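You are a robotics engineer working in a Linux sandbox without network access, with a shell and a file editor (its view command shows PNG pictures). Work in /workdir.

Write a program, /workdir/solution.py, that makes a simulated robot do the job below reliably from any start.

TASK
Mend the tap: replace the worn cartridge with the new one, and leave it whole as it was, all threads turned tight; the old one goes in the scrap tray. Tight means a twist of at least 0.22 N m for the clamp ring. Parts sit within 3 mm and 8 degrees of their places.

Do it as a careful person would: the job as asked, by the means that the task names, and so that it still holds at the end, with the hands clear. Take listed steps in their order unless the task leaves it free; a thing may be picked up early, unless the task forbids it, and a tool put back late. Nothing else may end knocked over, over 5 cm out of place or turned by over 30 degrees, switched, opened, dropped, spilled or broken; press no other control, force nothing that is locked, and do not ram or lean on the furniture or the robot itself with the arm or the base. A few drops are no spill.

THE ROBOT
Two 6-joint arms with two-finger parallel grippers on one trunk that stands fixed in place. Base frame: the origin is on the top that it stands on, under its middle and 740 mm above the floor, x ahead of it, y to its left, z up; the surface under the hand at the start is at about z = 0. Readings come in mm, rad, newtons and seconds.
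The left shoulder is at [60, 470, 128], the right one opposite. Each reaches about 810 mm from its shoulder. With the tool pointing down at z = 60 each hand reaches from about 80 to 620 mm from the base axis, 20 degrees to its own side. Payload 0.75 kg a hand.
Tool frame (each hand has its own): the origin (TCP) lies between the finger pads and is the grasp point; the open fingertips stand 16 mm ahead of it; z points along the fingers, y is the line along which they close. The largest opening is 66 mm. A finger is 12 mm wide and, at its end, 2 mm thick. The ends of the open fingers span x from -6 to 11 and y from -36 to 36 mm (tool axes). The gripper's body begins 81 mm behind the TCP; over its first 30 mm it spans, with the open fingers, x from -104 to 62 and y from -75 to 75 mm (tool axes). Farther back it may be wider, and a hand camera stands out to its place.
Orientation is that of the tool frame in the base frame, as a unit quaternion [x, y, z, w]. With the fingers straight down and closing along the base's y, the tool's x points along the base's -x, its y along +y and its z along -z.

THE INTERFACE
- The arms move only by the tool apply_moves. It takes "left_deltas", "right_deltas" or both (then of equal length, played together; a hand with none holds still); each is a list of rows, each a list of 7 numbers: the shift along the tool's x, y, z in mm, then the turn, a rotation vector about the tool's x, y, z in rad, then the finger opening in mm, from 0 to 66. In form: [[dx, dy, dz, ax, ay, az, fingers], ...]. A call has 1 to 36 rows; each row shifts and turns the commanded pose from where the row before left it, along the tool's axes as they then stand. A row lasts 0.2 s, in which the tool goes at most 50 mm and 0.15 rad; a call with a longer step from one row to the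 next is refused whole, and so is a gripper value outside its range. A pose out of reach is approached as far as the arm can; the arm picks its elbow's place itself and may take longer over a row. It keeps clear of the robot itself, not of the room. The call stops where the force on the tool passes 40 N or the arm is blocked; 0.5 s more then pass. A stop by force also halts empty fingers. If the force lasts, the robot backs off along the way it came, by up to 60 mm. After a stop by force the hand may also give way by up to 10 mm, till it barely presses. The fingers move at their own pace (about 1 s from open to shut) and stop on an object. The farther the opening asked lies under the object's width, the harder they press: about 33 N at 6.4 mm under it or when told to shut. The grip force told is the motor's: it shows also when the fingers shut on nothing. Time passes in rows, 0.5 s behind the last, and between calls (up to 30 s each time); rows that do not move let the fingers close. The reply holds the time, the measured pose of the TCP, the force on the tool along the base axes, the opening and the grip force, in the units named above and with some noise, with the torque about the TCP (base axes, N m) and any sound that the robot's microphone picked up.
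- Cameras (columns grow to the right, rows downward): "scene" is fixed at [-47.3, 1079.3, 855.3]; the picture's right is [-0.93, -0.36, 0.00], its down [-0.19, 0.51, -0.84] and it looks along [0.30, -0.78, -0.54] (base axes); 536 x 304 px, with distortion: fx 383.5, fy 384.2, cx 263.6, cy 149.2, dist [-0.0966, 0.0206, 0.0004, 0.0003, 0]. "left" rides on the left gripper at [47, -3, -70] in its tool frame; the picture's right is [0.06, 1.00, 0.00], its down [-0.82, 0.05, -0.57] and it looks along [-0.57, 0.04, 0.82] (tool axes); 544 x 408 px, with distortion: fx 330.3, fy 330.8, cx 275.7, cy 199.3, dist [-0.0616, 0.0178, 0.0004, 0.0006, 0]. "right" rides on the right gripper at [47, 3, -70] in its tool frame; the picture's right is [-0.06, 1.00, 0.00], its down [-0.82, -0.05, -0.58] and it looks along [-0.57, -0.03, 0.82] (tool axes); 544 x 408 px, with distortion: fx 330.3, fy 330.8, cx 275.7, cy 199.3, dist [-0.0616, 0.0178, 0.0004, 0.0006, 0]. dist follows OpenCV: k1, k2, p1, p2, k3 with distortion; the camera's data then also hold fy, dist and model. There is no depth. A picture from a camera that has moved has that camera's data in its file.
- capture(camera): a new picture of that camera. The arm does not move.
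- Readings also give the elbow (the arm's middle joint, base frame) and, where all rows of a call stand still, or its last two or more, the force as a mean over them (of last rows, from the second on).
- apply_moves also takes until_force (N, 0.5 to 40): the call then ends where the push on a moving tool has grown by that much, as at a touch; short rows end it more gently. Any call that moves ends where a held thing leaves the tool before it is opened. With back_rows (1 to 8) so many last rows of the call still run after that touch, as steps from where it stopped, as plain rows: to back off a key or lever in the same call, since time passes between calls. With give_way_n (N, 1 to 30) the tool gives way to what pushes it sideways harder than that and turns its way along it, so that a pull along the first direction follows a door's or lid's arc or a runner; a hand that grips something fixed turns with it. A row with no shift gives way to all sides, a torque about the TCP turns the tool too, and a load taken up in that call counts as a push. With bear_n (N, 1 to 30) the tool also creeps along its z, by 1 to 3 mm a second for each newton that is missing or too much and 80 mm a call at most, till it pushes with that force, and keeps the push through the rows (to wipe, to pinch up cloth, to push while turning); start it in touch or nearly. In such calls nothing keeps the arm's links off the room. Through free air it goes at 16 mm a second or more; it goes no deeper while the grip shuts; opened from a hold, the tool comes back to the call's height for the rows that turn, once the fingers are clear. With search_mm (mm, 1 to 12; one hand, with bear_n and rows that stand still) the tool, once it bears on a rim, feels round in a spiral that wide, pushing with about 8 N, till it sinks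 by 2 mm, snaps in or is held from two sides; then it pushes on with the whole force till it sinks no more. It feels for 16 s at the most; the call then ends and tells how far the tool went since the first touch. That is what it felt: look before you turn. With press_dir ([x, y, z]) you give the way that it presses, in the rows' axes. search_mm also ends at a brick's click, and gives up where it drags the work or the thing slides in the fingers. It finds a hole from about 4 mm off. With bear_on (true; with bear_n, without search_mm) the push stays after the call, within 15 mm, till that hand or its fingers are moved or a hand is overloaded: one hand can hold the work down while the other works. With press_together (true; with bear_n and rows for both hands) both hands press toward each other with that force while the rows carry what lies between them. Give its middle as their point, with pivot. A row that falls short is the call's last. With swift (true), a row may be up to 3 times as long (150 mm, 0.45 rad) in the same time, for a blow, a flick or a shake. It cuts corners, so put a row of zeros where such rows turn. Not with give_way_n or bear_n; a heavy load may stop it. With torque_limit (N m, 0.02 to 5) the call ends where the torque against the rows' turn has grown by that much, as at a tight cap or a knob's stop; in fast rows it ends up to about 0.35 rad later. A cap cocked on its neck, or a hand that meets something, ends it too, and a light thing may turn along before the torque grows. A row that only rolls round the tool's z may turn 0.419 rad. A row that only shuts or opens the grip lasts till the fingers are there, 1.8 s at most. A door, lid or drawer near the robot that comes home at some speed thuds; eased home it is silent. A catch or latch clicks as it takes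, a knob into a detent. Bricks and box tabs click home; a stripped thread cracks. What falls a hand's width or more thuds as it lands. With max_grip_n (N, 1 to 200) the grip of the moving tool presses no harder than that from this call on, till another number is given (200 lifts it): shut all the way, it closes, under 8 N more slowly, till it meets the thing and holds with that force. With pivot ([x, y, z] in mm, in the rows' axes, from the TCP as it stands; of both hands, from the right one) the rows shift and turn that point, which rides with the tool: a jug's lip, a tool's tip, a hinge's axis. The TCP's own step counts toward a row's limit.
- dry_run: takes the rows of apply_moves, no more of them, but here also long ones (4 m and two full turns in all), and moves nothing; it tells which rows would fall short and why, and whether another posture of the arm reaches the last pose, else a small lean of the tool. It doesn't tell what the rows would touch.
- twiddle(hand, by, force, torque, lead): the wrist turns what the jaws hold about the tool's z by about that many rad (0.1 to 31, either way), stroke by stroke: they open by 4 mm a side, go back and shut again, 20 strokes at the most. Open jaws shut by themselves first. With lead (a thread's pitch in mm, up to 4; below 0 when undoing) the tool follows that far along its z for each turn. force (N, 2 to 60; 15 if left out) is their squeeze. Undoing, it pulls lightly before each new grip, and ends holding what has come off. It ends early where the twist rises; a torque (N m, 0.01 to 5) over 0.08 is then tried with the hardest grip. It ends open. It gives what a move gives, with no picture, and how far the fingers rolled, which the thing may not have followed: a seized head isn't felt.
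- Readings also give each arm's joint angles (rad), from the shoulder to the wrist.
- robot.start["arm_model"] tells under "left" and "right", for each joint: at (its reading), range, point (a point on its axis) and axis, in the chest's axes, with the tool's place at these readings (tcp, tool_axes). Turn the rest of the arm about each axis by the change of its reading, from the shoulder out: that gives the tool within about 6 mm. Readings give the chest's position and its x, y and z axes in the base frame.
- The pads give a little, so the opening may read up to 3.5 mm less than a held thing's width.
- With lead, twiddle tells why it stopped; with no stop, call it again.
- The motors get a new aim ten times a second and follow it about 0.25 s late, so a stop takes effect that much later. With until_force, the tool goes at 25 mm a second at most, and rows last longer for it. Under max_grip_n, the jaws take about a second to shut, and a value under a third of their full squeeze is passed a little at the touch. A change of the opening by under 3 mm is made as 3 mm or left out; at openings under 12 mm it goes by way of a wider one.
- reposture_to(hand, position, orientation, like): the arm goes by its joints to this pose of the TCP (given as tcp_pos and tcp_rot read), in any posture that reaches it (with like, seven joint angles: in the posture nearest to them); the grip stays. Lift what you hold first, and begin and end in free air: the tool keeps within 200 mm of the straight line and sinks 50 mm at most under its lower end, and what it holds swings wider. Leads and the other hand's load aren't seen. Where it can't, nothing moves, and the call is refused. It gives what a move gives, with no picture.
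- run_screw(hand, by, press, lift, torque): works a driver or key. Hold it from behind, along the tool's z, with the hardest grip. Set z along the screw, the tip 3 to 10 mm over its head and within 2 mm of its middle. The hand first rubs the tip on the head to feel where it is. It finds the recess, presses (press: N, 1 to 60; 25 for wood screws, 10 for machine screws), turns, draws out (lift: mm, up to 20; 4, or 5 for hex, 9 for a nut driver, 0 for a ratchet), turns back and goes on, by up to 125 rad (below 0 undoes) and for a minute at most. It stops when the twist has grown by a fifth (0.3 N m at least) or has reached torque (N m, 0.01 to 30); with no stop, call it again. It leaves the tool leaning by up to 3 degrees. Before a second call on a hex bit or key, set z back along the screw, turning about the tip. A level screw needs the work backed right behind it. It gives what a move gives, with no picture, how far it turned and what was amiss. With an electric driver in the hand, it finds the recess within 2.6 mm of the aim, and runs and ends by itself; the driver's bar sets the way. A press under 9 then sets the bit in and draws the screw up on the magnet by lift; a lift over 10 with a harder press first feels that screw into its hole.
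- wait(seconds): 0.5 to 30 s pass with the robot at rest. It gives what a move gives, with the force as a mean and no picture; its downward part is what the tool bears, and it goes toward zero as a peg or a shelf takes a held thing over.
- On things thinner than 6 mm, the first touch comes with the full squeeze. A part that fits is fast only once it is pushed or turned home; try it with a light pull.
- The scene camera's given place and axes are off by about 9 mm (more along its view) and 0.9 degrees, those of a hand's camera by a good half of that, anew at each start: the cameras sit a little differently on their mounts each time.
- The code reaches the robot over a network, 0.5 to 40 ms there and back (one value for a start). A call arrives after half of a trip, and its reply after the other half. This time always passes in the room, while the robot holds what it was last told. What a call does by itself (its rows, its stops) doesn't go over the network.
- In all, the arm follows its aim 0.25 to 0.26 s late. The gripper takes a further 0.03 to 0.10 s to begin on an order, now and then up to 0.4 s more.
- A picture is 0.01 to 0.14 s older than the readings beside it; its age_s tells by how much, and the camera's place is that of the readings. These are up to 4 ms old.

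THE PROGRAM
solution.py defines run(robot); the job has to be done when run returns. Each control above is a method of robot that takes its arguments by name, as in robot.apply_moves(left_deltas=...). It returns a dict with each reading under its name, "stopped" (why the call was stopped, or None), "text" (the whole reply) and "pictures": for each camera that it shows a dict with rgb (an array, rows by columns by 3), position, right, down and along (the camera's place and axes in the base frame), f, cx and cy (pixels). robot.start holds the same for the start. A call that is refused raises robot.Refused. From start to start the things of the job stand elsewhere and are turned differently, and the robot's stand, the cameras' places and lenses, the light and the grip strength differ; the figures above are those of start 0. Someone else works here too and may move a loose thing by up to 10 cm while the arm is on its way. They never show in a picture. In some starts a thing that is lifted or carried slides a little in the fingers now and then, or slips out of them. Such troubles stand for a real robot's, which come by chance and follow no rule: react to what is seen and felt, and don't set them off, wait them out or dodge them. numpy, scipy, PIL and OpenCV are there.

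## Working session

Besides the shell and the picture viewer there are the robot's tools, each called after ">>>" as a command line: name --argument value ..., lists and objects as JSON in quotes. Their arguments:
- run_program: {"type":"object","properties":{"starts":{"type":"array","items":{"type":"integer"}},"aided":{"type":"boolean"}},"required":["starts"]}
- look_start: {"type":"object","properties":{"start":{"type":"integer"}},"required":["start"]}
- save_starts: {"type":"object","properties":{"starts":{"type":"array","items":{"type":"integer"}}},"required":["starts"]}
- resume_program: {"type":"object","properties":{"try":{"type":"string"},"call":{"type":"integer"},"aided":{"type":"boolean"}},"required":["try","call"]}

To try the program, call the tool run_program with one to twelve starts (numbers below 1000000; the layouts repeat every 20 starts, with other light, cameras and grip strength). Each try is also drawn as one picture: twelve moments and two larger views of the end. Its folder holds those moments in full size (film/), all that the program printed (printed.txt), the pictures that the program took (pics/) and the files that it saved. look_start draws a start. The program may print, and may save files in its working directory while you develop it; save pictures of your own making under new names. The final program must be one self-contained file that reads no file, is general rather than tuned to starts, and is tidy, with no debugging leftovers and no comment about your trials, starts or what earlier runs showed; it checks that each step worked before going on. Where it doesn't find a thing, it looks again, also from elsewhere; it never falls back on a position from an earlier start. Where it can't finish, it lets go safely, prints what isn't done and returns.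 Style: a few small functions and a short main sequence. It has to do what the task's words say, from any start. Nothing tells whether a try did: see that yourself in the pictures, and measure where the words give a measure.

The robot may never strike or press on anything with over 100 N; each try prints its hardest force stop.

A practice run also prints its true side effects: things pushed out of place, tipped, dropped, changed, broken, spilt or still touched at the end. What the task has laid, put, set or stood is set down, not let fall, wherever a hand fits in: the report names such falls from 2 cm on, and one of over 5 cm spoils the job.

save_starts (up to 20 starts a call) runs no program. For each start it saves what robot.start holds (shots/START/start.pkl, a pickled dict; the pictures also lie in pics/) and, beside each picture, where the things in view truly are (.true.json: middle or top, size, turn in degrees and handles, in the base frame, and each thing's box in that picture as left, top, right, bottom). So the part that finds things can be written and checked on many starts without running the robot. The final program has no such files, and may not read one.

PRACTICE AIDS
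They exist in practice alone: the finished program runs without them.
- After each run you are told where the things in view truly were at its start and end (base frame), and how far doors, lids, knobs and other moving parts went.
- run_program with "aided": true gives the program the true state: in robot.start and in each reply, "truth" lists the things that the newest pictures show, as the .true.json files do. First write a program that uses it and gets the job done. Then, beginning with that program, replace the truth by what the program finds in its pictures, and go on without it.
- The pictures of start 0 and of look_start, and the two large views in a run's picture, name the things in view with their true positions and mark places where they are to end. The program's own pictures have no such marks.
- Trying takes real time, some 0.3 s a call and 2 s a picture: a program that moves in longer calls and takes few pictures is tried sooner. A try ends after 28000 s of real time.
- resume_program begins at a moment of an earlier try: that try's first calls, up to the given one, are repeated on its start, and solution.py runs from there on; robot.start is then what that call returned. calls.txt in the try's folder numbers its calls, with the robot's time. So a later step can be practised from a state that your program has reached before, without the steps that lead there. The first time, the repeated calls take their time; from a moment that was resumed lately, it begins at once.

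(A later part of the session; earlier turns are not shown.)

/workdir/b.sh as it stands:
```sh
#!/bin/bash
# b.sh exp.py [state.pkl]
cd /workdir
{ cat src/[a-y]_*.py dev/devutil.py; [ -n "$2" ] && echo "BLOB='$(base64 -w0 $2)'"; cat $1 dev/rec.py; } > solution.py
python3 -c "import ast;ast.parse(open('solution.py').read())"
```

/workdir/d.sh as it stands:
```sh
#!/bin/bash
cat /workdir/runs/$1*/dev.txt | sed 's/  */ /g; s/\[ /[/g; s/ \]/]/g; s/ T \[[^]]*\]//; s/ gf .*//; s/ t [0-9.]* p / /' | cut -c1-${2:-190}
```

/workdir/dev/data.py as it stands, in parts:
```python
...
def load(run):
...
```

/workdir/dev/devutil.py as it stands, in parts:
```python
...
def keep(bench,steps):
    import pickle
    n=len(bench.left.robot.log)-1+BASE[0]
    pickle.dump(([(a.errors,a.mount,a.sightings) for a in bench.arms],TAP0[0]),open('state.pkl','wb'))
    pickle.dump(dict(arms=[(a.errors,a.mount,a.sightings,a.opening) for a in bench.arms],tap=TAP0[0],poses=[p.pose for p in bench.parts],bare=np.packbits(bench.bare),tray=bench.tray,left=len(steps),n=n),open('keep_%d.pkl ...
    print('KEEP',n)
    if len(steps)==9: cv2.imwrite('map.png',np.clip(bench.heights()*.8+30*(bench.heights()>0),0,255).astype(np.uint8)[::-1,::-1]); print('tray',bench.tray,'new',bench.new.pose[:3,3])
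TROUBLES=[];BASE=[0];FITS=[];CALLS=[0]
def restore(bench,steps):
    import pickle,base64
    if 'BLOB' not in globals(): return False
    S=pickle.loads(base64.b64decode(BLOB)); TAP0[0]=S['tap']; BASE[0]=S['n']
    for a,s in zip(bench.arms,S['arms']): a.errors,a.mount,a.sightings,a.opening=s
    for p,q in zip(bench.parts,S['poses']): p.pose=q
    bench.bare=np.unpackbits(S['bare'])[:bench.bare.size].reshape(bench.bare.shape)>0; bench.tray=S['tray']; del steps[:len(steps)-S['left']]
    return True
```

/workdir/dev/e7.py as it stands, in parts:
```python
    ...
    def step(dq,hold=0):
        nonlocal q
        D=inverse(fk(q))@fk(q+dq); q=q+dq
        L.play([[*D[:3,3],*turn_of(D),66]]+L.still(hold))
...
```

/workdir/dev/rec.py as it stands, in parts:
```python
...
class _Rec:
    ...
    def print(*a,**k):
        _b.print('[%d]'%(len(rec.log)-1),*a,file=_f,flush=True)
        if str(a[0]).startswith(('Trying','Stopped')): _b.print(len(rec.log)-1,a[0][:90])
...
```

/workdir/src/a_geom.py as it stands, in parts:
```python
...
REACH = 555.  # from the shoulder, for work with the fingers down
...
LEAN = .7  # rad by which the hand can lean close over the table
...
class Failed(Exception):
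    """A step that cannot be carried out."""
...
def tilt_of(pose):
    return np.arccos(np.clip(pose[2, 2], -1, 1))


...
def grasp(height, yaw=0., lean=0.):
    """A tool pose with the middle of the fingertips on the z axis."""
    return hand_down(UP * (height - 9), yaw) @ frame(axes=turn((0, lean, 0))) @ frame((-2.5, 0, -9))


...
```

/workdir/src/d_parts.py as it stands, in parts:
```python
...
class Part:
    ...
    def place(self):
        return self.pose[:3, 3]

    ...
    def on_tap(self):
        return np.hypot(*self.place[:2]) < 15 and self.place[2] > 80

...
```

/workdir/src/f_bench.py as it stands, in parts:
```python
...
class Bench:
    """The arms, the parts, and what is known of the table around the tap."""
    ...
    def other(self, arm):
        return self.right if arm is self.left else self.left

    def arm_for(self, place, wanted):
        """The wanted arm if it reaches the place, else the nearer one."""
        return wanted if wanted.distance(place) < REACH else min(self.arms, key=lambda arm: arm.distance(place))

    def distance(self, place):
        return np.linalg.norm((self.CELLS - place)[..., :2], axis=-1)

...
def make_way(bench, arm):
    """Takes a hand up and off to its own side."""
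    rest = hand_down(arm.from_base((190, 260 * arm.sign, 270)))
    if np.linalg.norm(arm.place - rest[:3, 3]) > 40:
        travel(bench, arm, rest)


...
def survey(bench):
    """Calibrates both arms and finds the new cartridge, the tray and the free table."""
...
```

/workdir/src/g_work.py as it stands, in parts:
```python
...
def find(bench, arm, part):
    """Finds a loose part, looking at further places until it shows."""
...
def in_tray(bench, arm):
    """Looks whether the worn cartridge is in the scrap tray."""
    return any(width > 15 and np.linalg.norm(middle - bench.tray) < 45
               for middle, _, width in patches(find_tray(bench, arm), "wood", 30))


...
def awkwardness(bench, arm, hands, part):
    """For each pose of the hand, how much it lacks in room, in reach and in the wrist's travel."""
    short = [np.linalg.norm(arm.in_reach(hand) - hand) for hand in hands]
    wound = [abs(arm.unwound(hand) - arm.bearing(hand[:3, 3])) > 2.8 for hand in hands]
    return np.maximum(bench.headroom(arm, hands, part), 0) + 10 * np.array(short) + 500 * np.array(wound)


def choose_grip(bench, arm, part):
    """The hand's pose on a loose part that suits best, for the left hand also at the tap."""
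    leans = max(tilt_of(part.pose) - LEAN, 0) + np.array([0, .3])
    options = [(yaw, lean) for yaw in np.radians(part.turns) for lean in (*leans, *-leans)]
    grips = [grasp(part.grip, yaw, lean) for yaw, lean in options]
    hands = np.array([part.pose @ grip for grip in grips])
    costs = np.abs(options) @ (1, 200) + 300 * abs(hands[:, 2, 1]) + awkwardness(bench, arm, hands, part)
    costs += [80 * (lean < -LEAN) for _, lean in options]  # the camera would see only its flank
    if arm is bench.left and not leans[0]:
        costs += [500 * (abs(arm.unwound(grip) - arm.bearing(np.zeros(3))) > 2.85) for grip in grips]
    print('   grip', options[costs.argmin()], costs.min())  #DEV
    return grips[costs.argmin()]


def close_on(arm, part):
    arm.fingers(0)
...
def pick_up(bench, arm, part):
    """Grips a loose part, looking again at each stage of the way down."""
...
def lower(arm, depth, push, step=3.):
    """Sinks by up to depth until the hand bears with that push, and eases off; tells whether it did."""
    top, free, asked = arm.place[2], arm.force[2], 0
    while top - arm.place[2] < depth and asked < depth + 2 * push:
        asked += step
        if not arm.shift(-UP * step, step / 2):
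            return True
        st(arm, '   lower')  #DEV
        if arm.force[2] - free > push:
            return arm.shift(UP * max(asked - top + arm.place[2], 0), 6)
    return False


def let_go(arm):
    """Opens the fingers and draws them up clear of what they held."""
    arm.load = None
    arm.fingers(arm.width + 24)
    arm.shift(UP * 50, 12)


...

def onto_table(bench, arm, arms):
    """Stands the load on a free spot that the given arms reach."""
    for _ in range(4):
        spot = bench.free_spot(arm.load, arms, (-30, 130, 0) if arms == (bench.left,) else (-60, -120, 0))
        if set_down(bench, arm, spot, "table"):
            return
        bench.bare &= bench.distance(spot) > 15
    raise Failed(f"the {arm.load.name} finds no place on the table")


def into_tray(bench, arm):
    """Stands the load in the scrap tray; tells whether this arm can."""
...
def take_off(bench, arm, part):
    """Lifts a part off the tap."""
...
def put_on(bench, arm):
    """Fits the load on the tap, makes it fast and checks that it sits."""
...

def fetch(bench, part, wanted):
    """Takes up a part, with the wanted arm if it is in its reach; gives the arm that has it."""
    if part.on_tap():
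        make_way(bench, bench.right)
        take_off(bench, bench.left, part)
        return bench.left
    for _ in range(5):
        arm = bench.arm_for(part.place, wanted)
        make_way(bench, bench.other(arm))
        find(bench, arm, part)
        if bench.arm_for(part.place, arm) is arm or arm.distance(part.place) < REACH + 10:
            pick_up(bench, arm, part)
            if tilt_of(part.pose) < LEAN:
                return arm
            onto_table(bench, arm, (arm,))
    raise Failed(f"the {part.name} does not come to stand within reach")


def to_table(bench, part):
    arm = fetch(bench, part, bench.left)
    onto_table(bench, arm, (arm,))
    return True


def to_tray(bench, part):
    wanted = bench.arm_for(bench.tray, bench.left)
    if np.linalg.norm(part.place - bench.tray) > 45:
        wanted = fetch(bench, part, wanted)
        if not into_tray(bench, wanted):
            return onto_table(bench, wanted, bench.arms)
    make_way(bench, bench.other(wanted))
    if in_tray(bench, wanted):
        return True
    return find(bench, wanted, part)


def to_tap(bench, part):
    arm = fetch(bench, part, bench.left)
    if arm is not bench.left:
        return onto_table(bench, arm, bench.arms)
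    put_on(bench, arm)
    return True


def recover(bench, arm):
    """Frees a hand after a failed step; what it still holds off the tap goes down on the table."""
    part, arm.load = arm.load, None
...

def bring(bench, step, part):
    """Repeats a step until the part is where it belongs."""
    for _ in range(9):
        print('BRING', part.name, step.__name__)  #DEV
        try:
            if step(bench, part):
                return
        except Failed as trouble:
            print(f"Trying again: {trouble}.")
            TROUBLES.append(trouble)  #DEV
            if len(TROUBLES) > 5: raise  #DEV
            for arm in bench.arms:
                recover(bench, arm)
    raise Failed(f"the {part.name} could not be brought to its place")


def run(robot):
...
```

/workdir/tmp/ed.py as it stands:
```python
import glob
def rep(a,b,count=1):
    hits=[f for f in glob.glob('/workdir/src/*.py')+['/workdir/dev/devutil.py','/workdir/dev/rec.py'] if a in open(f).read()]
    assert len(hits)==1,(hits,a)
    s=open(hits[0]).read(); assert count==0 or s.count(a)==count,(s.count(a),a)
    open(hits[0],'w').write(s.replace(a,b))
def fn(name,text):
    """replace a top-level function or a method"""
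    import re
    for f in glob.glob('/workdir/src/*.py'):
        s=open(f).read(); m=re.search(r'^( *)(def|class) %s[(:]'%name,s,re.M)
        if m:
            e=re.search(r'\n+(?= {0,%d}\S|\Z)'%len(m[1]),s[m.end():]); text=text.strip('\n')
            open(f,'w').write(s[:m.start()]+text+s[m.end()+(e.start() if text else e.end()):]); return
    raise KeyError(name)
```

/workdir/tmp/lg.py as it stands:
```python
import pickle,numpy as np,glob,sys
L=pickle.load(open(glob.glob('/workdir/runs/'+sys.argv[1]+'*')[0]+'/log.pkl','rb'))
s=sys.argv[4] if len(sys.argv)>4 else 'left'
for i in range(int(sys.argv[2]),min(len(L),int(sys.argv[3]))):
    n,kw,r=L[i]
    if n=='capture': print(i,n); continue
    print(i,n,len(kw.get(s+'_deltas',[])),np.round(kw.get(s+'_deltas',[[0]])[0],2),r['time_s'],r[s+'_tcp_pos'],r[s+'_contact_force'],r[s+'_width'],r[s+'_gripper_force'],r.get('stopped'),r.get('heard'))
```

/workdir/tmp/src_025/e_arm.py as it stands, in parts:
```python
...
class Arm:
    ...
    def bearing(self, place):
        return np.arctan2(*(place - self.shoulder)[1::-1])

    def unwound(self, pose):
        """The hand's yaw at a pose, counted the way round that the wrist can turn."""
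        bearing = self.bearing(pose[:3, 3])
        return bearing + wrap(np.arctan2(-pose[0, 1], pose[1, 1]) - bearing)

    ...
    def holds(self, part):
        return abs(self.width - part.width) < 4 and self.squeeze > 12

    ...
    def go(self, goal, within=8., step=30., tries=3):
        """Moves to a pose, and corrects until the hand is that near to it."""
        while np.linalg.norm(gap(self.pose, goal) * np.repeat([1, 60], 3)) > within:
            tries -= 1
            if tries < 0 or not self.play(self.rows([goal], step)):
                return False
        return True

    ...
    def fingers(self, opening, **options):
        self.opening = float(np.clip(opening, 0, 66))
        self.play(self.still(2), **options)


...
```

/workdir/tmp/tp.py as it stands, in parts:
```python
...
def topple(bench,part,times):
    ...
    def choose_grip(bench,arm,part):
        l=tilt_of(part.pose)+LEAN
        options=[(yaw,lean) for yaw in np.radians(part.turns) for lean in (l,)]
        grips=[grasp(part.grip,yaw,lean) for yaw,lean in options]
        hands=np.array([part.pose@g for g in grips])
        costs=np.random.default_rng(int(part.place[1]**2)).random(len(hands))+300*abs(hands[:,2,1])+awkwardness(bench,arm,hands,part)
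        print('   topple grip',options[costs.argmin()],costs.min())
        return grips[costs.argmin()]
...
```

```bash
cd /workdir; cat > s.sh <<'E'
#!/bin/bash
./d.sh $1 200 | grep -v -E 'wobble|tight|stroke|settle|lower|search \[|KEEP' | sed 's/np.float64//g; s/\([0-9]\.[0-9][0-9]\)[0-9]*/\1/g; s/ yaw -\?0 | true//' | cut -c1-${2:-125}
E
chmod +x s.sh; ./s.sh 029_start128 | head -110
```

```text
[0] BRING ring to_tap
[2] search 179 ring l 0.56 [61.2 127.9 34.] tilt [-0. -0.] 
[4] search 179 ring l 0.53 [61.2 127.7 34.] tilt [-0. 0.] 
[5] grip ((-0.26), (2.44)) 488.58
[7] locate ring l 0.16 [55.6 128.1 31.] tilt [-0. 0.] 
[7] Trying again: the ring is no longer where it was.
[9] BRING ring to_tap
[11] search 179 ring l 0.58 [61.2 127.5 34.] tilt [0. -0.] 
[13] search 179 ring l 0.55 [61.3 127.9 34.] tilt [-0. -0.] 
[14] grip ((-0.26), (2.44)) 488.58
[16] locate ring l 0.43 [61. 127.2 34.] tilt [-0. -0.] 
[19] locate ring l 0.47 [60.9 127.7 34.1] tilt [0. -0.] 
[21] held ring l 0.47 [55. 128.6 33.9] tilt [0.5 0.] ERR [-5.8 1.6 -0.1] tilt 180 hand [-12.1 -0.8 -0.4]
[24] held ring l 0.54 [-59.1 214.5 105.4] tilt [54.5 16.] ERR [-1. 0.3 -0.9] tilt 97 hand [-8.2 0.2 -4.4]
[24] ground table 1 32
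[26] held ring l 0.53 [-59.2 213.2 54.8] tilt [54.6 15.] ERR [-1. -0.3 -0.8] tilt 98 hand [-8.2 0.6 -4.3]
[26] ground table 1 29
[33] held ring l 0.47 [-60.6 213.7 25.4] tilt [54.6 15.1] ERR [-0.3 0.1 -1.2] tilt 98 hand [-8.1 0.8 -4.5]
[38] search 89 ring l 0.49 [-70.1 237.3 22.1] tilt [55.4 14.6] ERR [0.3 -0.4 0.1] tilt 90 
[40] search 89 ring l 0.54 [-69.5 237.5 22.1] tilt [55.3 14.9] ERR [0.9 -0.1 0.1] tilt 90 
[41] grip ((-3.14), (0.87)) 218.59
[43] locate ring l 0.52 [-70.8 236.4 21.5] tilt [55.2 15.3] ERR [-0.4 -1.1 -0.5] tilt 90 
[46] locate ring l 0.46 [-70.8 237.6 22.3] tilt [55.5 14.2] ERR [-0.3 -0.2 0.3] tilt 90 
[48] held ring l 0.40 [-70.9 236.9 22.5] tilt [55.5 14.2] ERR [-0.4 0.1 0.3] tilt 90 hand [-10.9 -0.5 18.6]
[52] held ring l 0.53 [-44. 221.8 75.9] tilt [7.1 3.6] ERR [-0.9 0.9 -1.2] tilt 8 hand [-10.7 -0.5 18.8]
[52] ground table 0 20
[54] held ring l 0.59 [-46.5 217.3 30.1] tilt [8.6 5.4] ERR [-0.9 -0.1 -1.2] tilt 10 hand [-10.8 -0.3 19.]
[54] ground table 0 19
[61] held ring l 0.63 [-45.6 217.3 1.5] tilt [4.7 3.3] ERR [-1.2 0.3 -0.6] tilt 6 hand [-10.1 -0.2 19.7]
[65] search 0 ring l 0.69 [-43.5 217.9 -0.] tilt [0. -0.] ERR [0.5 -0.1 -0.] tilt 0 
[67] search 0 ring l 0.59 [-43.6 218.2 0.] tilt [-0. -0.] ERR [0.4 0.2 0.] tilt 0 
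[68] grip ((-0.52), (0.0)) 0.52
[70] locate ring l 0.66 [-44.3 217. 0.3] tilt [0. -0.] ERR [-0.3 -1. 0.3] tilt 0 
[73] locate ring l 0.54 [-44.7 217.3 0.1] tilt [-0. 0.] ERR [-0.7 -0.7 0.1] tilt 0 
[75] held ring l 0.51 [-44.4 216.9 0.1] tilt [0.4 -0.2] ERR [-0.2 -0.2 0.1] tilt 0 hand [2.5 -0.4 26.3]
[78] held ring l 0.56 [2.9 3.8 185.1] tilt [0.1 -0.4] ERR [-0.1 -0.3 1.1] tilt 1 hand [2.9 -0. 26.1]
[82] held ring l 0.50 [0.4 -0.9 121.4] tilt [0.2 -0.4] ERR [-0.5 -0. 0.4] tilt 1 hand [3. -0.1 26.]
[84] held ring l 0.45 [-0.1 -1.5 111.8] tilt [-0.2 -0.1] ERR [-0.2 -0.5 0.8] tilt 1 hand [2.8 -0. 26.2]
[86] held ring l 0.48 [-0.3 -0.5 102.9] tilt [0.4 0.2] ERR [-0.2 -0.4 0.9] tilt 0 hand [3.4 -0.2 26.5]
[113] !! stopped in row 30 (left hand): the torque grew by the amount asked; the commanded pose is now the measured one 
[126] locate ring l 0.53 [-0.1 -0.1 98.4] tilt [0.1 -0.1] ERR [-0. -0.1 0.4] tilt 0 
[126] BRING shroud to_tap
[130] search 179 shroud l 0.45 [46. 213. 46.] tilt [-0. -0.] ERR [0. 0. 0.] tilt 180 
[132] search 179 shroud l 0.42 [45.7 213.1 46.] tilt [0. -0.] ERR [-0.3 0.1 -0.] tilt 180 
[133] grip ((0.0), (2.44)) 488.31
[135] locate shroud l 0.39 [47. 212.6 45.4] tilt [0. -0.] ERR [1. -0.4 -0.6] tilt 180 
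[137] locate shroud l 0.42 [46. 213.1 45.5] tilt [0. -0.] ERR [-0. 0.1 -0.5] tilt 180 
[139] held shroud l 0.35 [46.8 212.9 45.4] tilt [-0.2 0.9] ERR [0.7 -0.8 -0.6] tilt 180 hand [-13.4 0.1 -11.]
[142] held shroud l 0.50 [-27.5 199.7 105.1] tilt [-0.9 56.7] ERR [0.1 0.5 -2.2] tilt 98 hand [-13.4 0. -11.1]
[142] ground table 2 4
[144] held shroud l 0.42 [-26.2 192.9 55.] tilt [-1. 56.8] ERR [0.4 -1.3 -6.] tilt 100 hand [-17.3 0.3 -8.5]
[144] ground table 2 2
[152] held shroud l 0.44 [-29.9 197. 24.7] tilt [-0.3 57.] ERR [0. -1.1 -6.7] tilt 101 hand [-18.4 0.5 -6.7]
[156] held shroud l 0.51 [70.7 108.9 113.] tilt [-27.9 49.1] ERR [-0.5 -0.4 -0.9] tilt 100 hand [-13.4 0. -11.]
[156] ground table 0 0
[158] held shroud l 0.48 [73. 109.1 55.3] tilt [-29.4 49.] ERR [-0.8 -0.2 -1.5] tilt 95 hand [-13.4 -0. -11.1]
[158] ground table 3 12
[166] held shroud l 0.49 [74.8 107.8 28.1] tilt [-28.6 49.4] ERR [-0.6 -0.4 -0.2] tilt 95 hand [-12.9 -0.1 -12.4]
[171] search 90 shroud l 0.49 [54.7 144.4 25.2] tilt [28.7 -49.6] ERR [-1.8 -1.5 0.2] tilt 90 
[173] search 90 shroud l 0.48 [80.4 105.8 25.2] tilt [-29.5 49.1] ERR [0.6 -0.5 0.2] tilt 90 
[174] grip ((-3.14), (0.87)) 177.30
[176] locate shroud l 0.44 [80.5 107. 24.3] tilt [-29.7 49.] ERR [0.6 0.6 -0.7] tilt 90 
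[179] locate shroud l 0.26 [79.5 107.1 25.8] tilt [-29. 49.4] ERR [-0.2 0.9 0.8] tilt 90 
[181] held shroud l 0.35 [80.2 108.4 26.9] tilt [-29.3 49.2] ERR [-0.6 1.1 0.8] tilt 90 hand [-19.1 -0.6 23.1]
[184] held shroud l 0.59 [-27.3 216.6 80.7] tilt [-8.9 6.] ERR [0.1 0. -0.7] tilt 11 hand [-18.4 -0.3 25.2]
[184] ground table 0 0
[186] held shroud l 0.62 [-21.5 215.9 32.3] tilt [-11.3 5.8] ERR [1. 0.2 -1.3] tilt 13 hand [-18.5 -0.1 25.2]
[186] ground table 0 0
[193] held shroud l 0.60 [-24.9 217.7 4.2] tilt [-11.4 5.8] ERR [0.6 0.1 -1.3] tilt 12 hand [-18.6 0. 25.]
[198] search 0 shroud l 0.46 [-30. 221.1 0.] tilt [-0. -0.] ERR [2. 0.1 0.] tilt 0 
[200] search 0 shroud l 0.57 [-30.9 221.7 -0.] tilt [0. -0.] ERR [1.1 0.7 -0.] tilt 0 
[201] grip ((0.0), (0.0)) 0.00
[203] locate shroud l 0.60 [-30.8 221.1 -0.1] tilt [0. -0.] ERR [1.2 0.1 -0.1] tilt 0 
[206] locate shroud l 0.60 [-30.7 221.1 -0.] tilt [0. -0.] ERR [1.3 0.1 -0.] tilt 0 
[208] held shroud l 0.58 [-30.6 221.1 -0.1] tilt [-0. -0.] ERR [1.4 0.1 -0.1] tilt 0 hand [2.5 0.1 34.6]
[211] held shroud l 0.53 [3.7 2.1 182.9] tilt [-0.5 0.] ERR [0.5 0.1 -0.1] tilt 1 hand [2.6 0. 34.7]
[216] held shroud l 0.51 [0.6 -0.8 128.6] tilt [0.1 -0.] ERR [0.6 0.2 0.6] tilt 0 hand [2.7 0.1 34.6]
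[218] held shroud l 0.51 [0.2 -0.4 116.2] tilt [-0. 0.1] ERR [0.2 -0.4 0.2] tilt 0 hand [2.7 0.1 34.6]
[220] held shroud l 0.50 [0.4 -0.3 104.6] tilt [0.1 -0.1] ERR [0.4 -0.3 0.6] tilt 0 hand [2.7 0.1 34.6]
[222] held shroud l 0.45 [0.1 -0.7 95.2] tilt [-0.1 0.] ERR [0.1 -0.7 1.2] tilt 0 hand [2.6 0.1 34.4]
[233] !! snap
[242] locate shroud l 0.42 [0. -0. 91.6] tilt [1.3 0.5] ERR [0.5 0.1 -0.4] tilt 0 
[242] BRING lever to_tap
[246] locate lever l 0.54 [-27.4 129.5 0.] tilt [-0. 0.] ERR [0.6 -0.5 -0.] tilt 0 
[247] grip ((0.0), (0.0)) 0.00
[249] locate lever l 0.43 [-27.5 129.6 0.4] tilt [-0. -0.] ERR [0.5 -0.5 0.4] tilt 0 
[254] locate lever l 0.51 [-27.6 129.8 0.3] tilt [-0. 0.] ERR [0.4 -0.1 0.3] tilt 0 
[256] held lever l 0.50 [-27.7 129.2 0.3] tilt [0.2 0.3] ERR [0.4 0.3 0.3] tilt 0 hand [2.1 -0.2 23.6]
[259] held lever l 0.45 [1.2 2.3 185.6] tilt [-0.5 0.1] ERR [0. -0.5 0.3] tilt 1 hand [2. 0.1 23.5]
[263] held lever l 0.46 [0.5 -0.5 156.5] tilt [-0.3 -0.4] ERR [0.4 -0.6 0.4] tilt 0 hand [1.9 0.1 23.5]
[265] held lever l 0.47 [0.2 -0.1 151.1] tilt [0.2 -0.9] ERR [0.2 -0.4 1.2] tilt 0 hand [2.1 0.3 23.4]
[267] held lever l 0.47 [-0.1 -0.4 141.] tilt [0.4 -0.6] ERR [0.1 -0.6 0.2] tilt 0 hand [2.1 0.1 23.6]
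[284] locate lever l 0.44 [0.6 0.6 141.] tilt [-2.8 -1.1] ERR [-0.2 -0. 0.5] tilt 2 
[284] BRING worn cartridge to_tray
[289] tray True [-111.38 -187.34 0.] [-113. -186. 0.5] yaw 115 tilt 0
```

```bash
cd /workdir; cat tmp/leaf.py; cat > tmp/lf.py <<'E'
import pickle,glob,sys,numpy as np
for r in sys.argv[1:]:
  for d in sorted(glob.glob('/workdir/runs/'+r+'*')):
    L=pickle.load(open(d+'/log.pkl','rb')); last=None; lc=0; out=[]
    for i,(n,kw,x) in enumerate(L):
        if n in('capture','start'):
            for t in x.get('truth') or []:
                if t['name']=='leaflet' and 'centre' in t:
                    if last is None or np.abs(np.subtract(t['centre'],last)).max()>1: out.append((lc,i,t['centre'],t['yaw']))
                    last=t['centre']; lc=i
    print(d[14:],out)
E
python3 tmp/lf.py 027 028 029; python3 tmp/lg.py 028_start128 26 82 | grep apply | awk '{$4="";print}' | sed 's/  */ /g' | sed -E 's/^([0-9]+) apply_moves ([0-9]+) [^]]*\]/\1 \2/' | cut -c1-80
```

```text
import pickle,numpy as np,glob,sys
from scipy.spatial.transform import Rotation as R
np.set_printoptions(precision=1,suppress=True,linewidth=200)
for pat in sys.argv[1:]:
  for d in sorted(glob.glob(f'/workdir/runs/{pat}*')):
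    L=pickle.load(open(d+'/log.pkl','rb')); o=[]; last=None
    for i,(n,k,p) in enumerate(L):
        for t in p.get('truth') or []:
            if t['name']=='leaflet' and (n=='capture' or i==0) and t['centre']!=last: last=t['centre']; o.append((i,last)); T=t
    print(d[-12:],o)
print(T)
027_start128 [(0, 0, [480.0, 394.0, 133.0], -82.0)]
028_start128 [(0, 0, [480.0, 394.0, 133.0], -82.0), (40, 43, [508.0, 396.0, 133.0], -77.0), (43, 48, [523.0, 402.0, 133.0], -75.0)]
029_start128 [(0, 21, [523.0, 402.0, 133.0], -75.0)]
26 1 417.2 [302.6, 230.5, 90.2] [1.4, -0.3, -7.5] 66.1 0.0 None None
27 11 420.0 [310.4, 230.9, 196.3] [-8.0, 6.2, -4.7] 66.1 0.0 None None
29 apply_moves 4 5.030e+00 1.938e+01 -1.000e-02 -0.000e+00 -2.000e-02
31 30 429.1 [417.6, 237.2, 130.6] [8.7, -6.7, -1.5] 66.1 0.1 None None
33 apply_moves 5 1.480e+00 1.196e+01 -1.000e-02 1.000e-02 0.000e+00
35 26 437.2 [200.2, 248.9, 139.2] [7.6, -7.8, 0.8] 66.1 0.0 None None
37 5 439.3 [248.7, 247.9, 73.6] [-2.9, 2.4, 3.1] 66.1 0.1 None None
39 14 443.1 [307.8, 233.7, 115.7] [-6.5, 6.7, -1.6] 66.1 0.1 None None
41 2 444.3 [307.8, 233.7, 115.7] [-6.5, 7.3, -1.9] 66.1 0.1 None None
42 19 448.7 [332.5, 232.6, 74.2] [-2.5, -3.0, 8.8] 66.1 0.1 None None
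44 8 451.2 [317.3, 247.0, 21.0] [-0.2, -0.9, 6.8] 66.1 0.2 None None
45 8 453.3 [317.6, 246.9, 21.6] [-1.3, 0.1, 5.8] 66.1 0.0 None None
46 8 455.4 [316.9, 246.2, 20.6] [-0.6, 0.8, 3.6] 66.1 0.2 None None
47 8 457.5 [315.0, 244.4, 22.9] [1.6, -0.2, 4.2] 66.1 0.2 None None
49 2 459.7 [315.4, 244.4, 22.2] [-1.0, 0.7, 3.6] 42.0 32.8 None None
51 5 461.6 [311.2, 247.2, 60.1] [-0.1, -0.2, -7.6] 42.0 32.5 None None
52 4 463.1 [311.5, 246.9, 171.1] [2.3, -0.2, -8.0] 42.0 33.1 None None
53 13 466.2 [301.6, 227.1, 104.0] [4.1, -7.5, -1.2] 42.0 32.9 None None
55 7 468.4 [307.8, 225.0, 58.3] [-0.6, -2.6, 3.6] 42.0 33.1 None None
57 8 470.9 [305.7, 225.1, 37.0] [-0.2, -1.4, 2.6] 42.0 32.8 None None
58 2 471.8 [306.0, 225.5, 33.5] [0.1, -2.3, 3.1] 42.0 32.5 None None
59 2 472.7 [306.4, 225.3, 30.8] [0.8, -0.9, 3.7] 42.0 33.2 None None
60 2 473.6 [306.7, 224.8, 28.4] [-1.9, -0.1, 6.0] 42.0 32.9 None None
61 2 474.6 [307.9, 224.3, 28.2] [-3.0, 1.2, 11.9] 42.0 32.5 None None
62 1 475.3 [307.8, 224.3, 28.2] [2.0, -3.4, 0.7] 42.0 32.9 None None
64 2 476.8 [306.5, 225.0, 27.4] [0.8, -2.5, 1.1] 66.1 0.3 None None
65 5 478.3 [303.8, 230.5, 67.9] [0.5, -0.2, -7.5] 66.1 0.0 None None
66 2 479.3 [304.2, 232.0, 100.7] [0.4, -1.1, -7.2] 66.1 0.0 None None
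67 11 482.0 [310.8, 228.0, 196.6] [-8.5, 6.5, -3.7] 66.1 0.1 None None
69 apply_moves 4 1.090e+00 4.000e-01 2.003e+01 -1.000e-02 -1.000e-02 -1.000e-02
71 apply_moves 6 1.580e+01 -1.225e+01 -5.280e+00 3.000e-02 -0.000e+00 -1.100e-01
73 1 487.4 [252.5, 136.6, 185.5] [-2.4, 3.1, -5.8] 66.1 0.1 None None
74 6 489.1 [280.1, 174.9, 78.9] [0.7, -1.7, 5.2] 66.1 0.2 None None
76 26 495.3 [365.4, 316.2, 132.7] [9.7, -6.9, 1.5] 66.1 0.2 None None
78 apply_moves 5 2.420e+00 1.253e+01 -1.000e-02 0.000e+00 0.000e+00
80 14 501.1 [299.4, 230.8, 93.9] [6.1, -6.9, -1.7] 66.1 0.0 None None
```

```bash
cd /workdir/tmp && cat > e39.py <<'E'
from ed import *
fn('choose_grip','''
def choose_grip(bench, arm, part):
    """The hand's pose on a loose part that has room, for the left hand also at the tap.
    On a tumbled part the hand leans toward the part's top."""
    leans = max(tilt_of(part.pose) - LEAN, 0) + np.array([0, .3, .6, .9])
    options = [(yaw, lean) for yaw in np.radians(part.turns) for lean in (*leans, *-leans)]
    grips = [grasp(part.grip, yaw, lean) for yaw, lean in options]
    hands = np.array([part.pose @ grip for grip in grips])
    costs = np.abs(options) @ (1, 80) + 300 * abs(hands[:, 2, 1]) + awkwardness(bench, arm, hands, part)
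    costs += [35 * (lean < -.5) for _, lean in options]  # the camera would see only its flank
    if arm is bench.left and not leans[0]:
        costs += [500 * (abs(arm.unwound(grip) - arm.bearing(np.zeros(3))) > 2.85) for grip in grips]
    print('   grip', np.array(options[costs.argmin()]), '%.1f' % costs.min())  #DEV
    return grips[costs.argmin()]
''')
fn('fetch','''
def fetch(bench, part, wanted):
    """Takes up a part squarely, with the wanted arm if it is in its reach; gives the arm that has it."""
    if part.on_tap():
        make_way(bench, bench.right)
        take_off(bench, bench.left, part)
        return bench.left
    for _ in range(5):
        arm = bench.arm_for(part.place, wanted)
        make_way(bench, bench.other(arm))
        find(bench, arm, part)
        if bench.arm_for(part.place, arm) is arm or arm.distance(part.place) < REACH + 10:
            pick_up(bench, arm, part)
            if np.pi - tilt_of(arm.held) < .2:
                return arm
            onto_table(bench, arm, (arm,))
    raise Failed(f"the {part.name} does not come to stand within reach")
''')
fn('to_table','''
def to_table(bench, part):
    """Sets a part aside. Like each step, it tells whether the part has arrived."""
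    arm = fetch(bench, part, bench.left)
    onto_table(bench, arm, (arm,))
    return True
''')
fn('to_tray','''
def to_tray(bench, part):
    """Stands a part in the scrap tray, or on the way there, where the other arm reaches it."""
    arm = bench.arm_for(bench.tray, bench.left)
    if np.linalg.norm(part.place - bench.tray) > 45:
        arm = fetch(bench, part, arm)
        if not into_tray(bench, arm):
            onto_table(bench, arm, bench.arms)
            return False
    make_way(bench, bench.other(arm))
    if in_tray(bench, arm):
        return True
    find(bench, arm, part)
    return False
''')
fn('to_tap','''
def to_tap(bench, part):
    """Fits a part on the tap, or stands it on the way there, where the left arm reaches it."""
    arm = fetch(bench, part, bench.left)
    if arm is bench.left:
        put_on(bench, arm)
    else:
        onto_table(bench, arm, bench.arms)
    return arm is bench.left
''')
fn('run','''
def withdraw(bench, arm):
    """Takes a hand clear of the work; what it still holds is first lowered until it rests."""
    part, arm.load = arm.load, None
    try:
        if part and arm.holds(part):
            lower(arm, arm.place[2], 12, 5)
        if part or arm.place[2] < 220:
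            let_go(arm)
        make_way(bench, arm)
    except Failed as trouble:
        print(f"The {arm.side} hand is not at rest: {trouble}.")


def run(robot):
    bench = Bench(robot)
    steps = [(to_table, bench.lever, "take off the lever"),
             (to_table, bench.shroud, "take off the shroud"),
             (to_table, bench.ring, "unscrew the clamp ring"),
             (to_tray, bench.worn, "put the worn cartridge in the scrap tray"),
             (to_tap, bench.new, "seat the new cartridge"),
             (to_tap, bench.ring, "screw the clamp ring tight"),
             (to_tap, bench.shroud, "refit the shroud"),
             (to_tap, bench.lever, "refit the lever"),
             (to_tray, bench.worn, "check the scrap tray")]
    try:
        if not restore(bench, steps):  #DEV
            survey(bench)  #DEV
        pass  #FINAL survey(bench)
        while steps:
            keep(bench, steps)  #DEV
            bring(bench, *steps[0][:2])
            steps.pop(0)
        print("The tap is mended.")
    except Failed as trouble:
        print(f"Stopped, as {trouble}. Not done:", "; ".join(text for _, _, text in steps))
    for arm in bench.arms:
        withdraw(bench, arm)
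''')
rep('''        if arm.force[2] - free > push:''','''        if arm.force[2] - free > push or "snap" in str(arm.reply.get("heard")):''')
E
python3 e39.py; cd ..; grep -h -B7 -A4 'snap' runs/025_start13[0-5]/dev.txt | sed 's/  */ /g; s/ T \[[^]]*\]//; s/ gf .*//; s/ t [0-9.]* p / /; s/tilt.*F/F/' | cut -c1-90 | head -80
```

```text
[334] wobble l [ 2.18 -0.5 125.51] F [-3.2 5.7 0.2] w 48.2
[335] held shroud l 0.49 [-0.3 -0.3 93.5] tilt [ 0.5 -0.1] ERR [-0.1 -0.4 -0.5] yaw -0 | t
[342] settle 4 [ 0.69 -0.4 0.02] [-0.04 -0.08 0.06]
[343] lower l [ 2.5 0.62 160.47] F [-0.3 -0.6 4.7] w 34.0
[344] lower l [ 2.52 0.21 155.87] F [ 0.5 -1.4 4. ] w 34.0
[345] lower l [ 2.81 0.34 155.16] F [ 2.1 -4.7 14.7] w 34.0
[346] lower l [ 3.03 0.31 155.07] F [ 1.3 -1.6 18.4] w 34.6
[347] !! snap
[347] lower l [ 2.45 0.38 153.88] F [-0.5 1.5 21.3] w 34.9
[348] lower l [ 2.45 0.27 153.88] F [-1.6 2.1 28.1] w 35.5
[349] lower l [ 2.46 0.27 153.99] F [-2.8 3.5 33.7] w 35.6
[355] settle 2 [-0.26 0.19 1.86] [-0.06 -0.07 -0.23]
[356] locate shroud l 0.42 [-0.3 -0.2 91.2] tilt [0.9 0.5] ERR [ 0.1 -0. -0.8] yaw 0 | tru
--
[406] settle 3 [-0. 0.4 2.38] [-0.27 -0.14 -0.17]
[407] lower l [ 3.11 -0.89 160.51] F [-0.8 -1. 3.6] w 34.0
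[408] lower l [ 3.02 -0.59 156.92] F [-0.2 -1.1 4.5] w 34.0
[409] lower l [ 3.1 -1.19 154.9 ] F [ 0.1 -3. 8. ] w 34.0
[410] lower l [ 3.09 -1.07 154.76] F [ 1.6 -5.6 16.1] w 34.2
[411] lower l [ 3.01 -0.96 154.72] F [ 2. -3.1 18.3] w 34.5
[412] lower l [ 3.02 -1.06 154.59] F [ 0.3 -0.6 21.6] w 35.0
[413] !! snap
[413] lower l [ 2.92 -0.76 153.97] F [-0.9 0.1 26.5] w 35.4
[414] lower l [ 2.82 -0.86 154.03] F [-0.8 0.6 31.8] w 35.5
[419] settle 1 [-0.39 1.83 -2.64] [ 0.31 0.18 -0.08]
[420] locate shroud l 0.46 [-0.4 0.1 91.4] tilt [0.5 0.2] ERR [-0.2 0.2 -0.6] yaw -0 | tru
[420] KEEP 420
--
[337] held shroud l 0.48 [ 0.9 -0.6 96. ] tilt [ 0.5 -0.5] ERR [ 1.1 0.2 -0. ] yaw -0 | tr
[342] settle 2 [ 0.34 0.04 -1.38] [0.18 0.17 0.05]
[343] lower l [ 2.57 -0.62 161.07] F [ 0.8 -2.1 5.5] w 34.0
[344] lower l [ 2.34 -0.66 155.84] F [ 4.7 -8.8 10.1] w 34.0
[345] lower l [ 2.3 -0.56 155.8 ] F [ 5.9 -11. 15.1] w 34.0
[346] lower l [ 2.07 -0.33 155.73] F [ 4.7 -9.8 17. ] w 34.0
[347] lower l [ 2.03 -0.11 155.67] F [ 3.4 -7.2 18.9] w 34.0
[348] !! snap
[348] lower l [ 2.1 0.07 154.92] F [ 2.4 -6.4 20.7] w 34.4
[349] lower l [ 2.05 0.09 155.05] F [ 2. -4.2 23.8] w 34.6
[350] lower l [ 1.98 0.1 155.19] F [ 2.7 -4.1 28.4] w 34.9
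[351] lower l [ 1.97 0.01 155.32] F [ 1.9 -4.3 32.1] w 35.1
[352] lower l [ 1.87 0.12 155.48] F [ 1.5 -5.8 36.9] w 35.3
--
[377] wobble l [ 4.47 -0.67 127. ] F [-1.6 2.6 1.7] w 48.0
[378] held shroud l 0.45 [ 0.2 -0.6 93.4] tilt [ 0. -0.1] ERR [ 0.2 -0.7 -0.6] yaw 0 | tru
[383] settle 2 [-0.72 0.45 0.23] [ 0.3 0.03 -0.28]
[384] lower l [ 3.8 -0.96 159.96] F [ 0.2 -0.3 4.8] w 34.1
[385] lower l [ 3.62 -0.35 155.07] F [ 0.1 -1.3 5.1] w 34.1
[386] lower l [ 3.82 -0.67 154.86] F [-1.4 3.1 11.5] w 34.3
[387] lower l [ 3.9 -0.75 154.86] F [-1.6 3.3 15.5] w 34.5
[388] !! snap
[388] lower l [ 3.73 -0.35 154.15] F [-0.8 1.6 22.9] w 35.1
[389] lower l [ 3.72 -0.47 154.23] F [-3. 3.6 29.3] w 35.4
[390] lower l [ 3.73 -0.46 154.31] F [-2.1 2. 34.9] w 35.6
[396] settle 2 [-1.51 -0.05 2.42] [ 0.3 -0.09 -0.39]
[397] locate shroud l 0.43 [ 0.1 -0.2 91.2] tilt [0.2 0.1] ERR [ 0.2 -0.2 -0.8] yaw 0 | tr
--
[361] wobble l [ 2.21 -0.45 128.1 ] F [-1.8 2.6 1.6] w 48.3
[362] held shroud l 0.44 [ 0.2 -0.2 93.6] tilt [ 0.1 -0.5] ERR [ 0.2 0.6 -0.4] yaw -0 | tr
[368] settle 3 [-0.23 -0.35 -0.75] [-0.06 0.07 0.06]
[369] lower l [ 3.27 0.52 160.66] F [ 0. -1.4 4.6] w 34.0
[370] lower l [ 3.23 0.8 156.75] F [-0.4 -1.6 4.6] w 34.0
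[371] lower l [ 3.65 0.74 155.25] F [ 2.8 -4.3 13.5] w 34.2
[372] lower l [ 3.65 0.74 155.16] F [ 0.7 -1.8 16.8] w 34.5
[373] !! snap
[373] lower l [ 3.26 1.05 154.47] F [-1.2 0.4 20.9] w 35.0
[374] lower l [ 3.26 1.04 154.59] F [ 0.1 1.4 26.7] w 35.0
[375] lower l [ 3.29 0.96 154.59] F [-2.4 4.6 30.9] w 35.5
[376] !! stopped in row 2 (left hand): the force on the tool passed its limit at 40 N (the
[381] settle 2 [ 0.42 0.08 -0.74] [ 0.28 0.18 -0.12]
```

```bash
cd /workdir/tmp && cat > e40.py <<'E'
from ed import *
rep('''        if not restore(bench, steps):  #DEV
            survey(bench)  #DEV
        pass  #FINAL survey(bench)
''','''        restore(bench, steps)  #DEV
        survey(bench)
''')
rep("    if 'BLOB' not in globals(): return False\n","    if 'BLOB' not in globals(): return False\n    globals()['survey']=lambda b:None\n")
rep("tray=bench.tray,left=","tray=bench.tray,tc=np.packbits(bench.tray_cells),left=")
rep("bench.tray=S['tray'];","bench.tray=S['tray']; bench.tray_cells=np.unpackbits(S['tc'])[:bench.bare.size].reshape(bench.bare.shape)>0 if 'tc' in S else bench.distance(bench.tray)<75;")
fn('recover','''
def free_hand(bench, arm):
    """Frees a hand of the work; what it still holds off the tap goes down on the table."""
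    part, arm.load = arm.load, None
    if part:
        arm.fingers(0)
        part.pose = arm.pose @ arm.held
        if arm.holds(part) and not (part.on_tap() and part.place[2] < part.entry - 4):
            arm.load = part
            onto_table(bench, arm, (arm,))
    if part or arm.place[2] < 220:
        let_go(arm)


def put_down_blindly(bench, arm):
    """Lowers a load that has found no place until it rests, and lets go."""
    if arm.load:
        lower(arm, arm.place[2], 14, 5)
        let_go(arm)
''')
fn('bring','''
def bring(bench, step, part):
    """Repeats a step until the part is where it belongs."""
    for _ in range(9):
        print('BRING', part.name, step.__name__)  #DEV
        try:
            for arm in bench.arms:
                free_hand(bench, arm)
            if step(bench, part):
                return
        except Failed as trouble:
            print(f"Trying again: {trouble}.")
            TROUBLES.append(trouble)  #DEV
            if len(TROUBLES) > 5: raise  #DEV
    raise Failed(f"the {part.name} could not be brought to its place")
''')
fn('withdraw','''
def withdraw(bench, arm):
    """Leaves a hand empty and clear of the work."""
    for move in (free_hand, put_down_blindly, make_way):
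        try:
            move(bench, arm)
        except Failed as trouble:
            print(f"While clearing the {arm.side} hand: {trouble}.")
''')
E
python3 e40.py; cd ..; sed -i "s/        print('   topple grip',options\[costs.argmin()\],costs.min())/        print('   topple grip',options[costs.argmin()],costs.min())\n        if costs.min()>25: raise Failed('no room to topple')/" dev/topple.py; sed "s/^PLAN=.*/PLAN={'worn':1,'new':1}/" dev/topple.py > tmp/tp.py; ls runs/025_start133/keep*; ./b.sh tmp/tp.py $(ls runs/025_start133/keep_1[4-7]*)
```

```text
runs/025_start133/keep_102.pkl
runs/025_start133/keep_159.pkl
runs/025_start133/keep_215.pkl
runs/025_start133/keep_252.pkl
runs/025_start133/keep_311.pkl
runs/025_start133/keep_359.pkl
runs/025_start133/keep_394.pkl
runs/025_start133/keep_51.pkl
runs/025_start133/keep_76.pkl
```

>>> resume_program --try "025_start133" --call 159 --aided true

```text
start 133: the program ran to its end; ended at 884 s after 280 calls; force stops 0; side effects: none; picture: runs/030_start133/film.png
truly, at the start (base frame, mm): new cartridge middle [275.0, 117.0, 33.0], turned 7.0 degrees; tap lever middle [270.0, 0.0, 157.0], turned -90.0 degrees; chrome shroud middle [300.0, 0.0, 115.0], turned -90.0 degrees; scrap tray middle [193.0, -197.0, 13.0], turned -51.0 degrees; leaflet middle [547.0, 146.0, 133.0], turned -97.0 degrees
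truly, at the end (base frame, mm): new cartridge middle [288.0, 267.0, 14.0], turned -84.0 degrees; tap lever middle [205.0, 196.0, 18.0], turned -90.0 degrees; clamp ring middle [323.0, 191.0, 17.0], turned -167.0 degrees; chrome shroud middle [193.0, 110.0, 23.0], turned -90.0 degrees; worn cartridge middle [193.0, -198.0, 37.0], turned 79.0 degrees; scrap tray top [193.0, -197.0, 4.0], turned -51.0 degrees; scrap tray middle [193.0, -197.0, 13.0], turned -51.0 degrees; leaflet middle [547.0, 146.0, 133.0], turned -97.0 degrees
66 Trying again: the worn cartridge is not properly in the fingers.
191 Trying again: the new cartridge is nowhere to be seen.
213 Trying again: the new cartridge is nowhere to be seen.
235 Trying again: the new cartridge is nowhere to be seen.
257 Trying again: the new cartridge is nowhere to be seen.
279 Trying again: the new cartridge is nowhere to be seen.
279 Stopped, as the new cartridge is nowhere to be seen. Not done:
```

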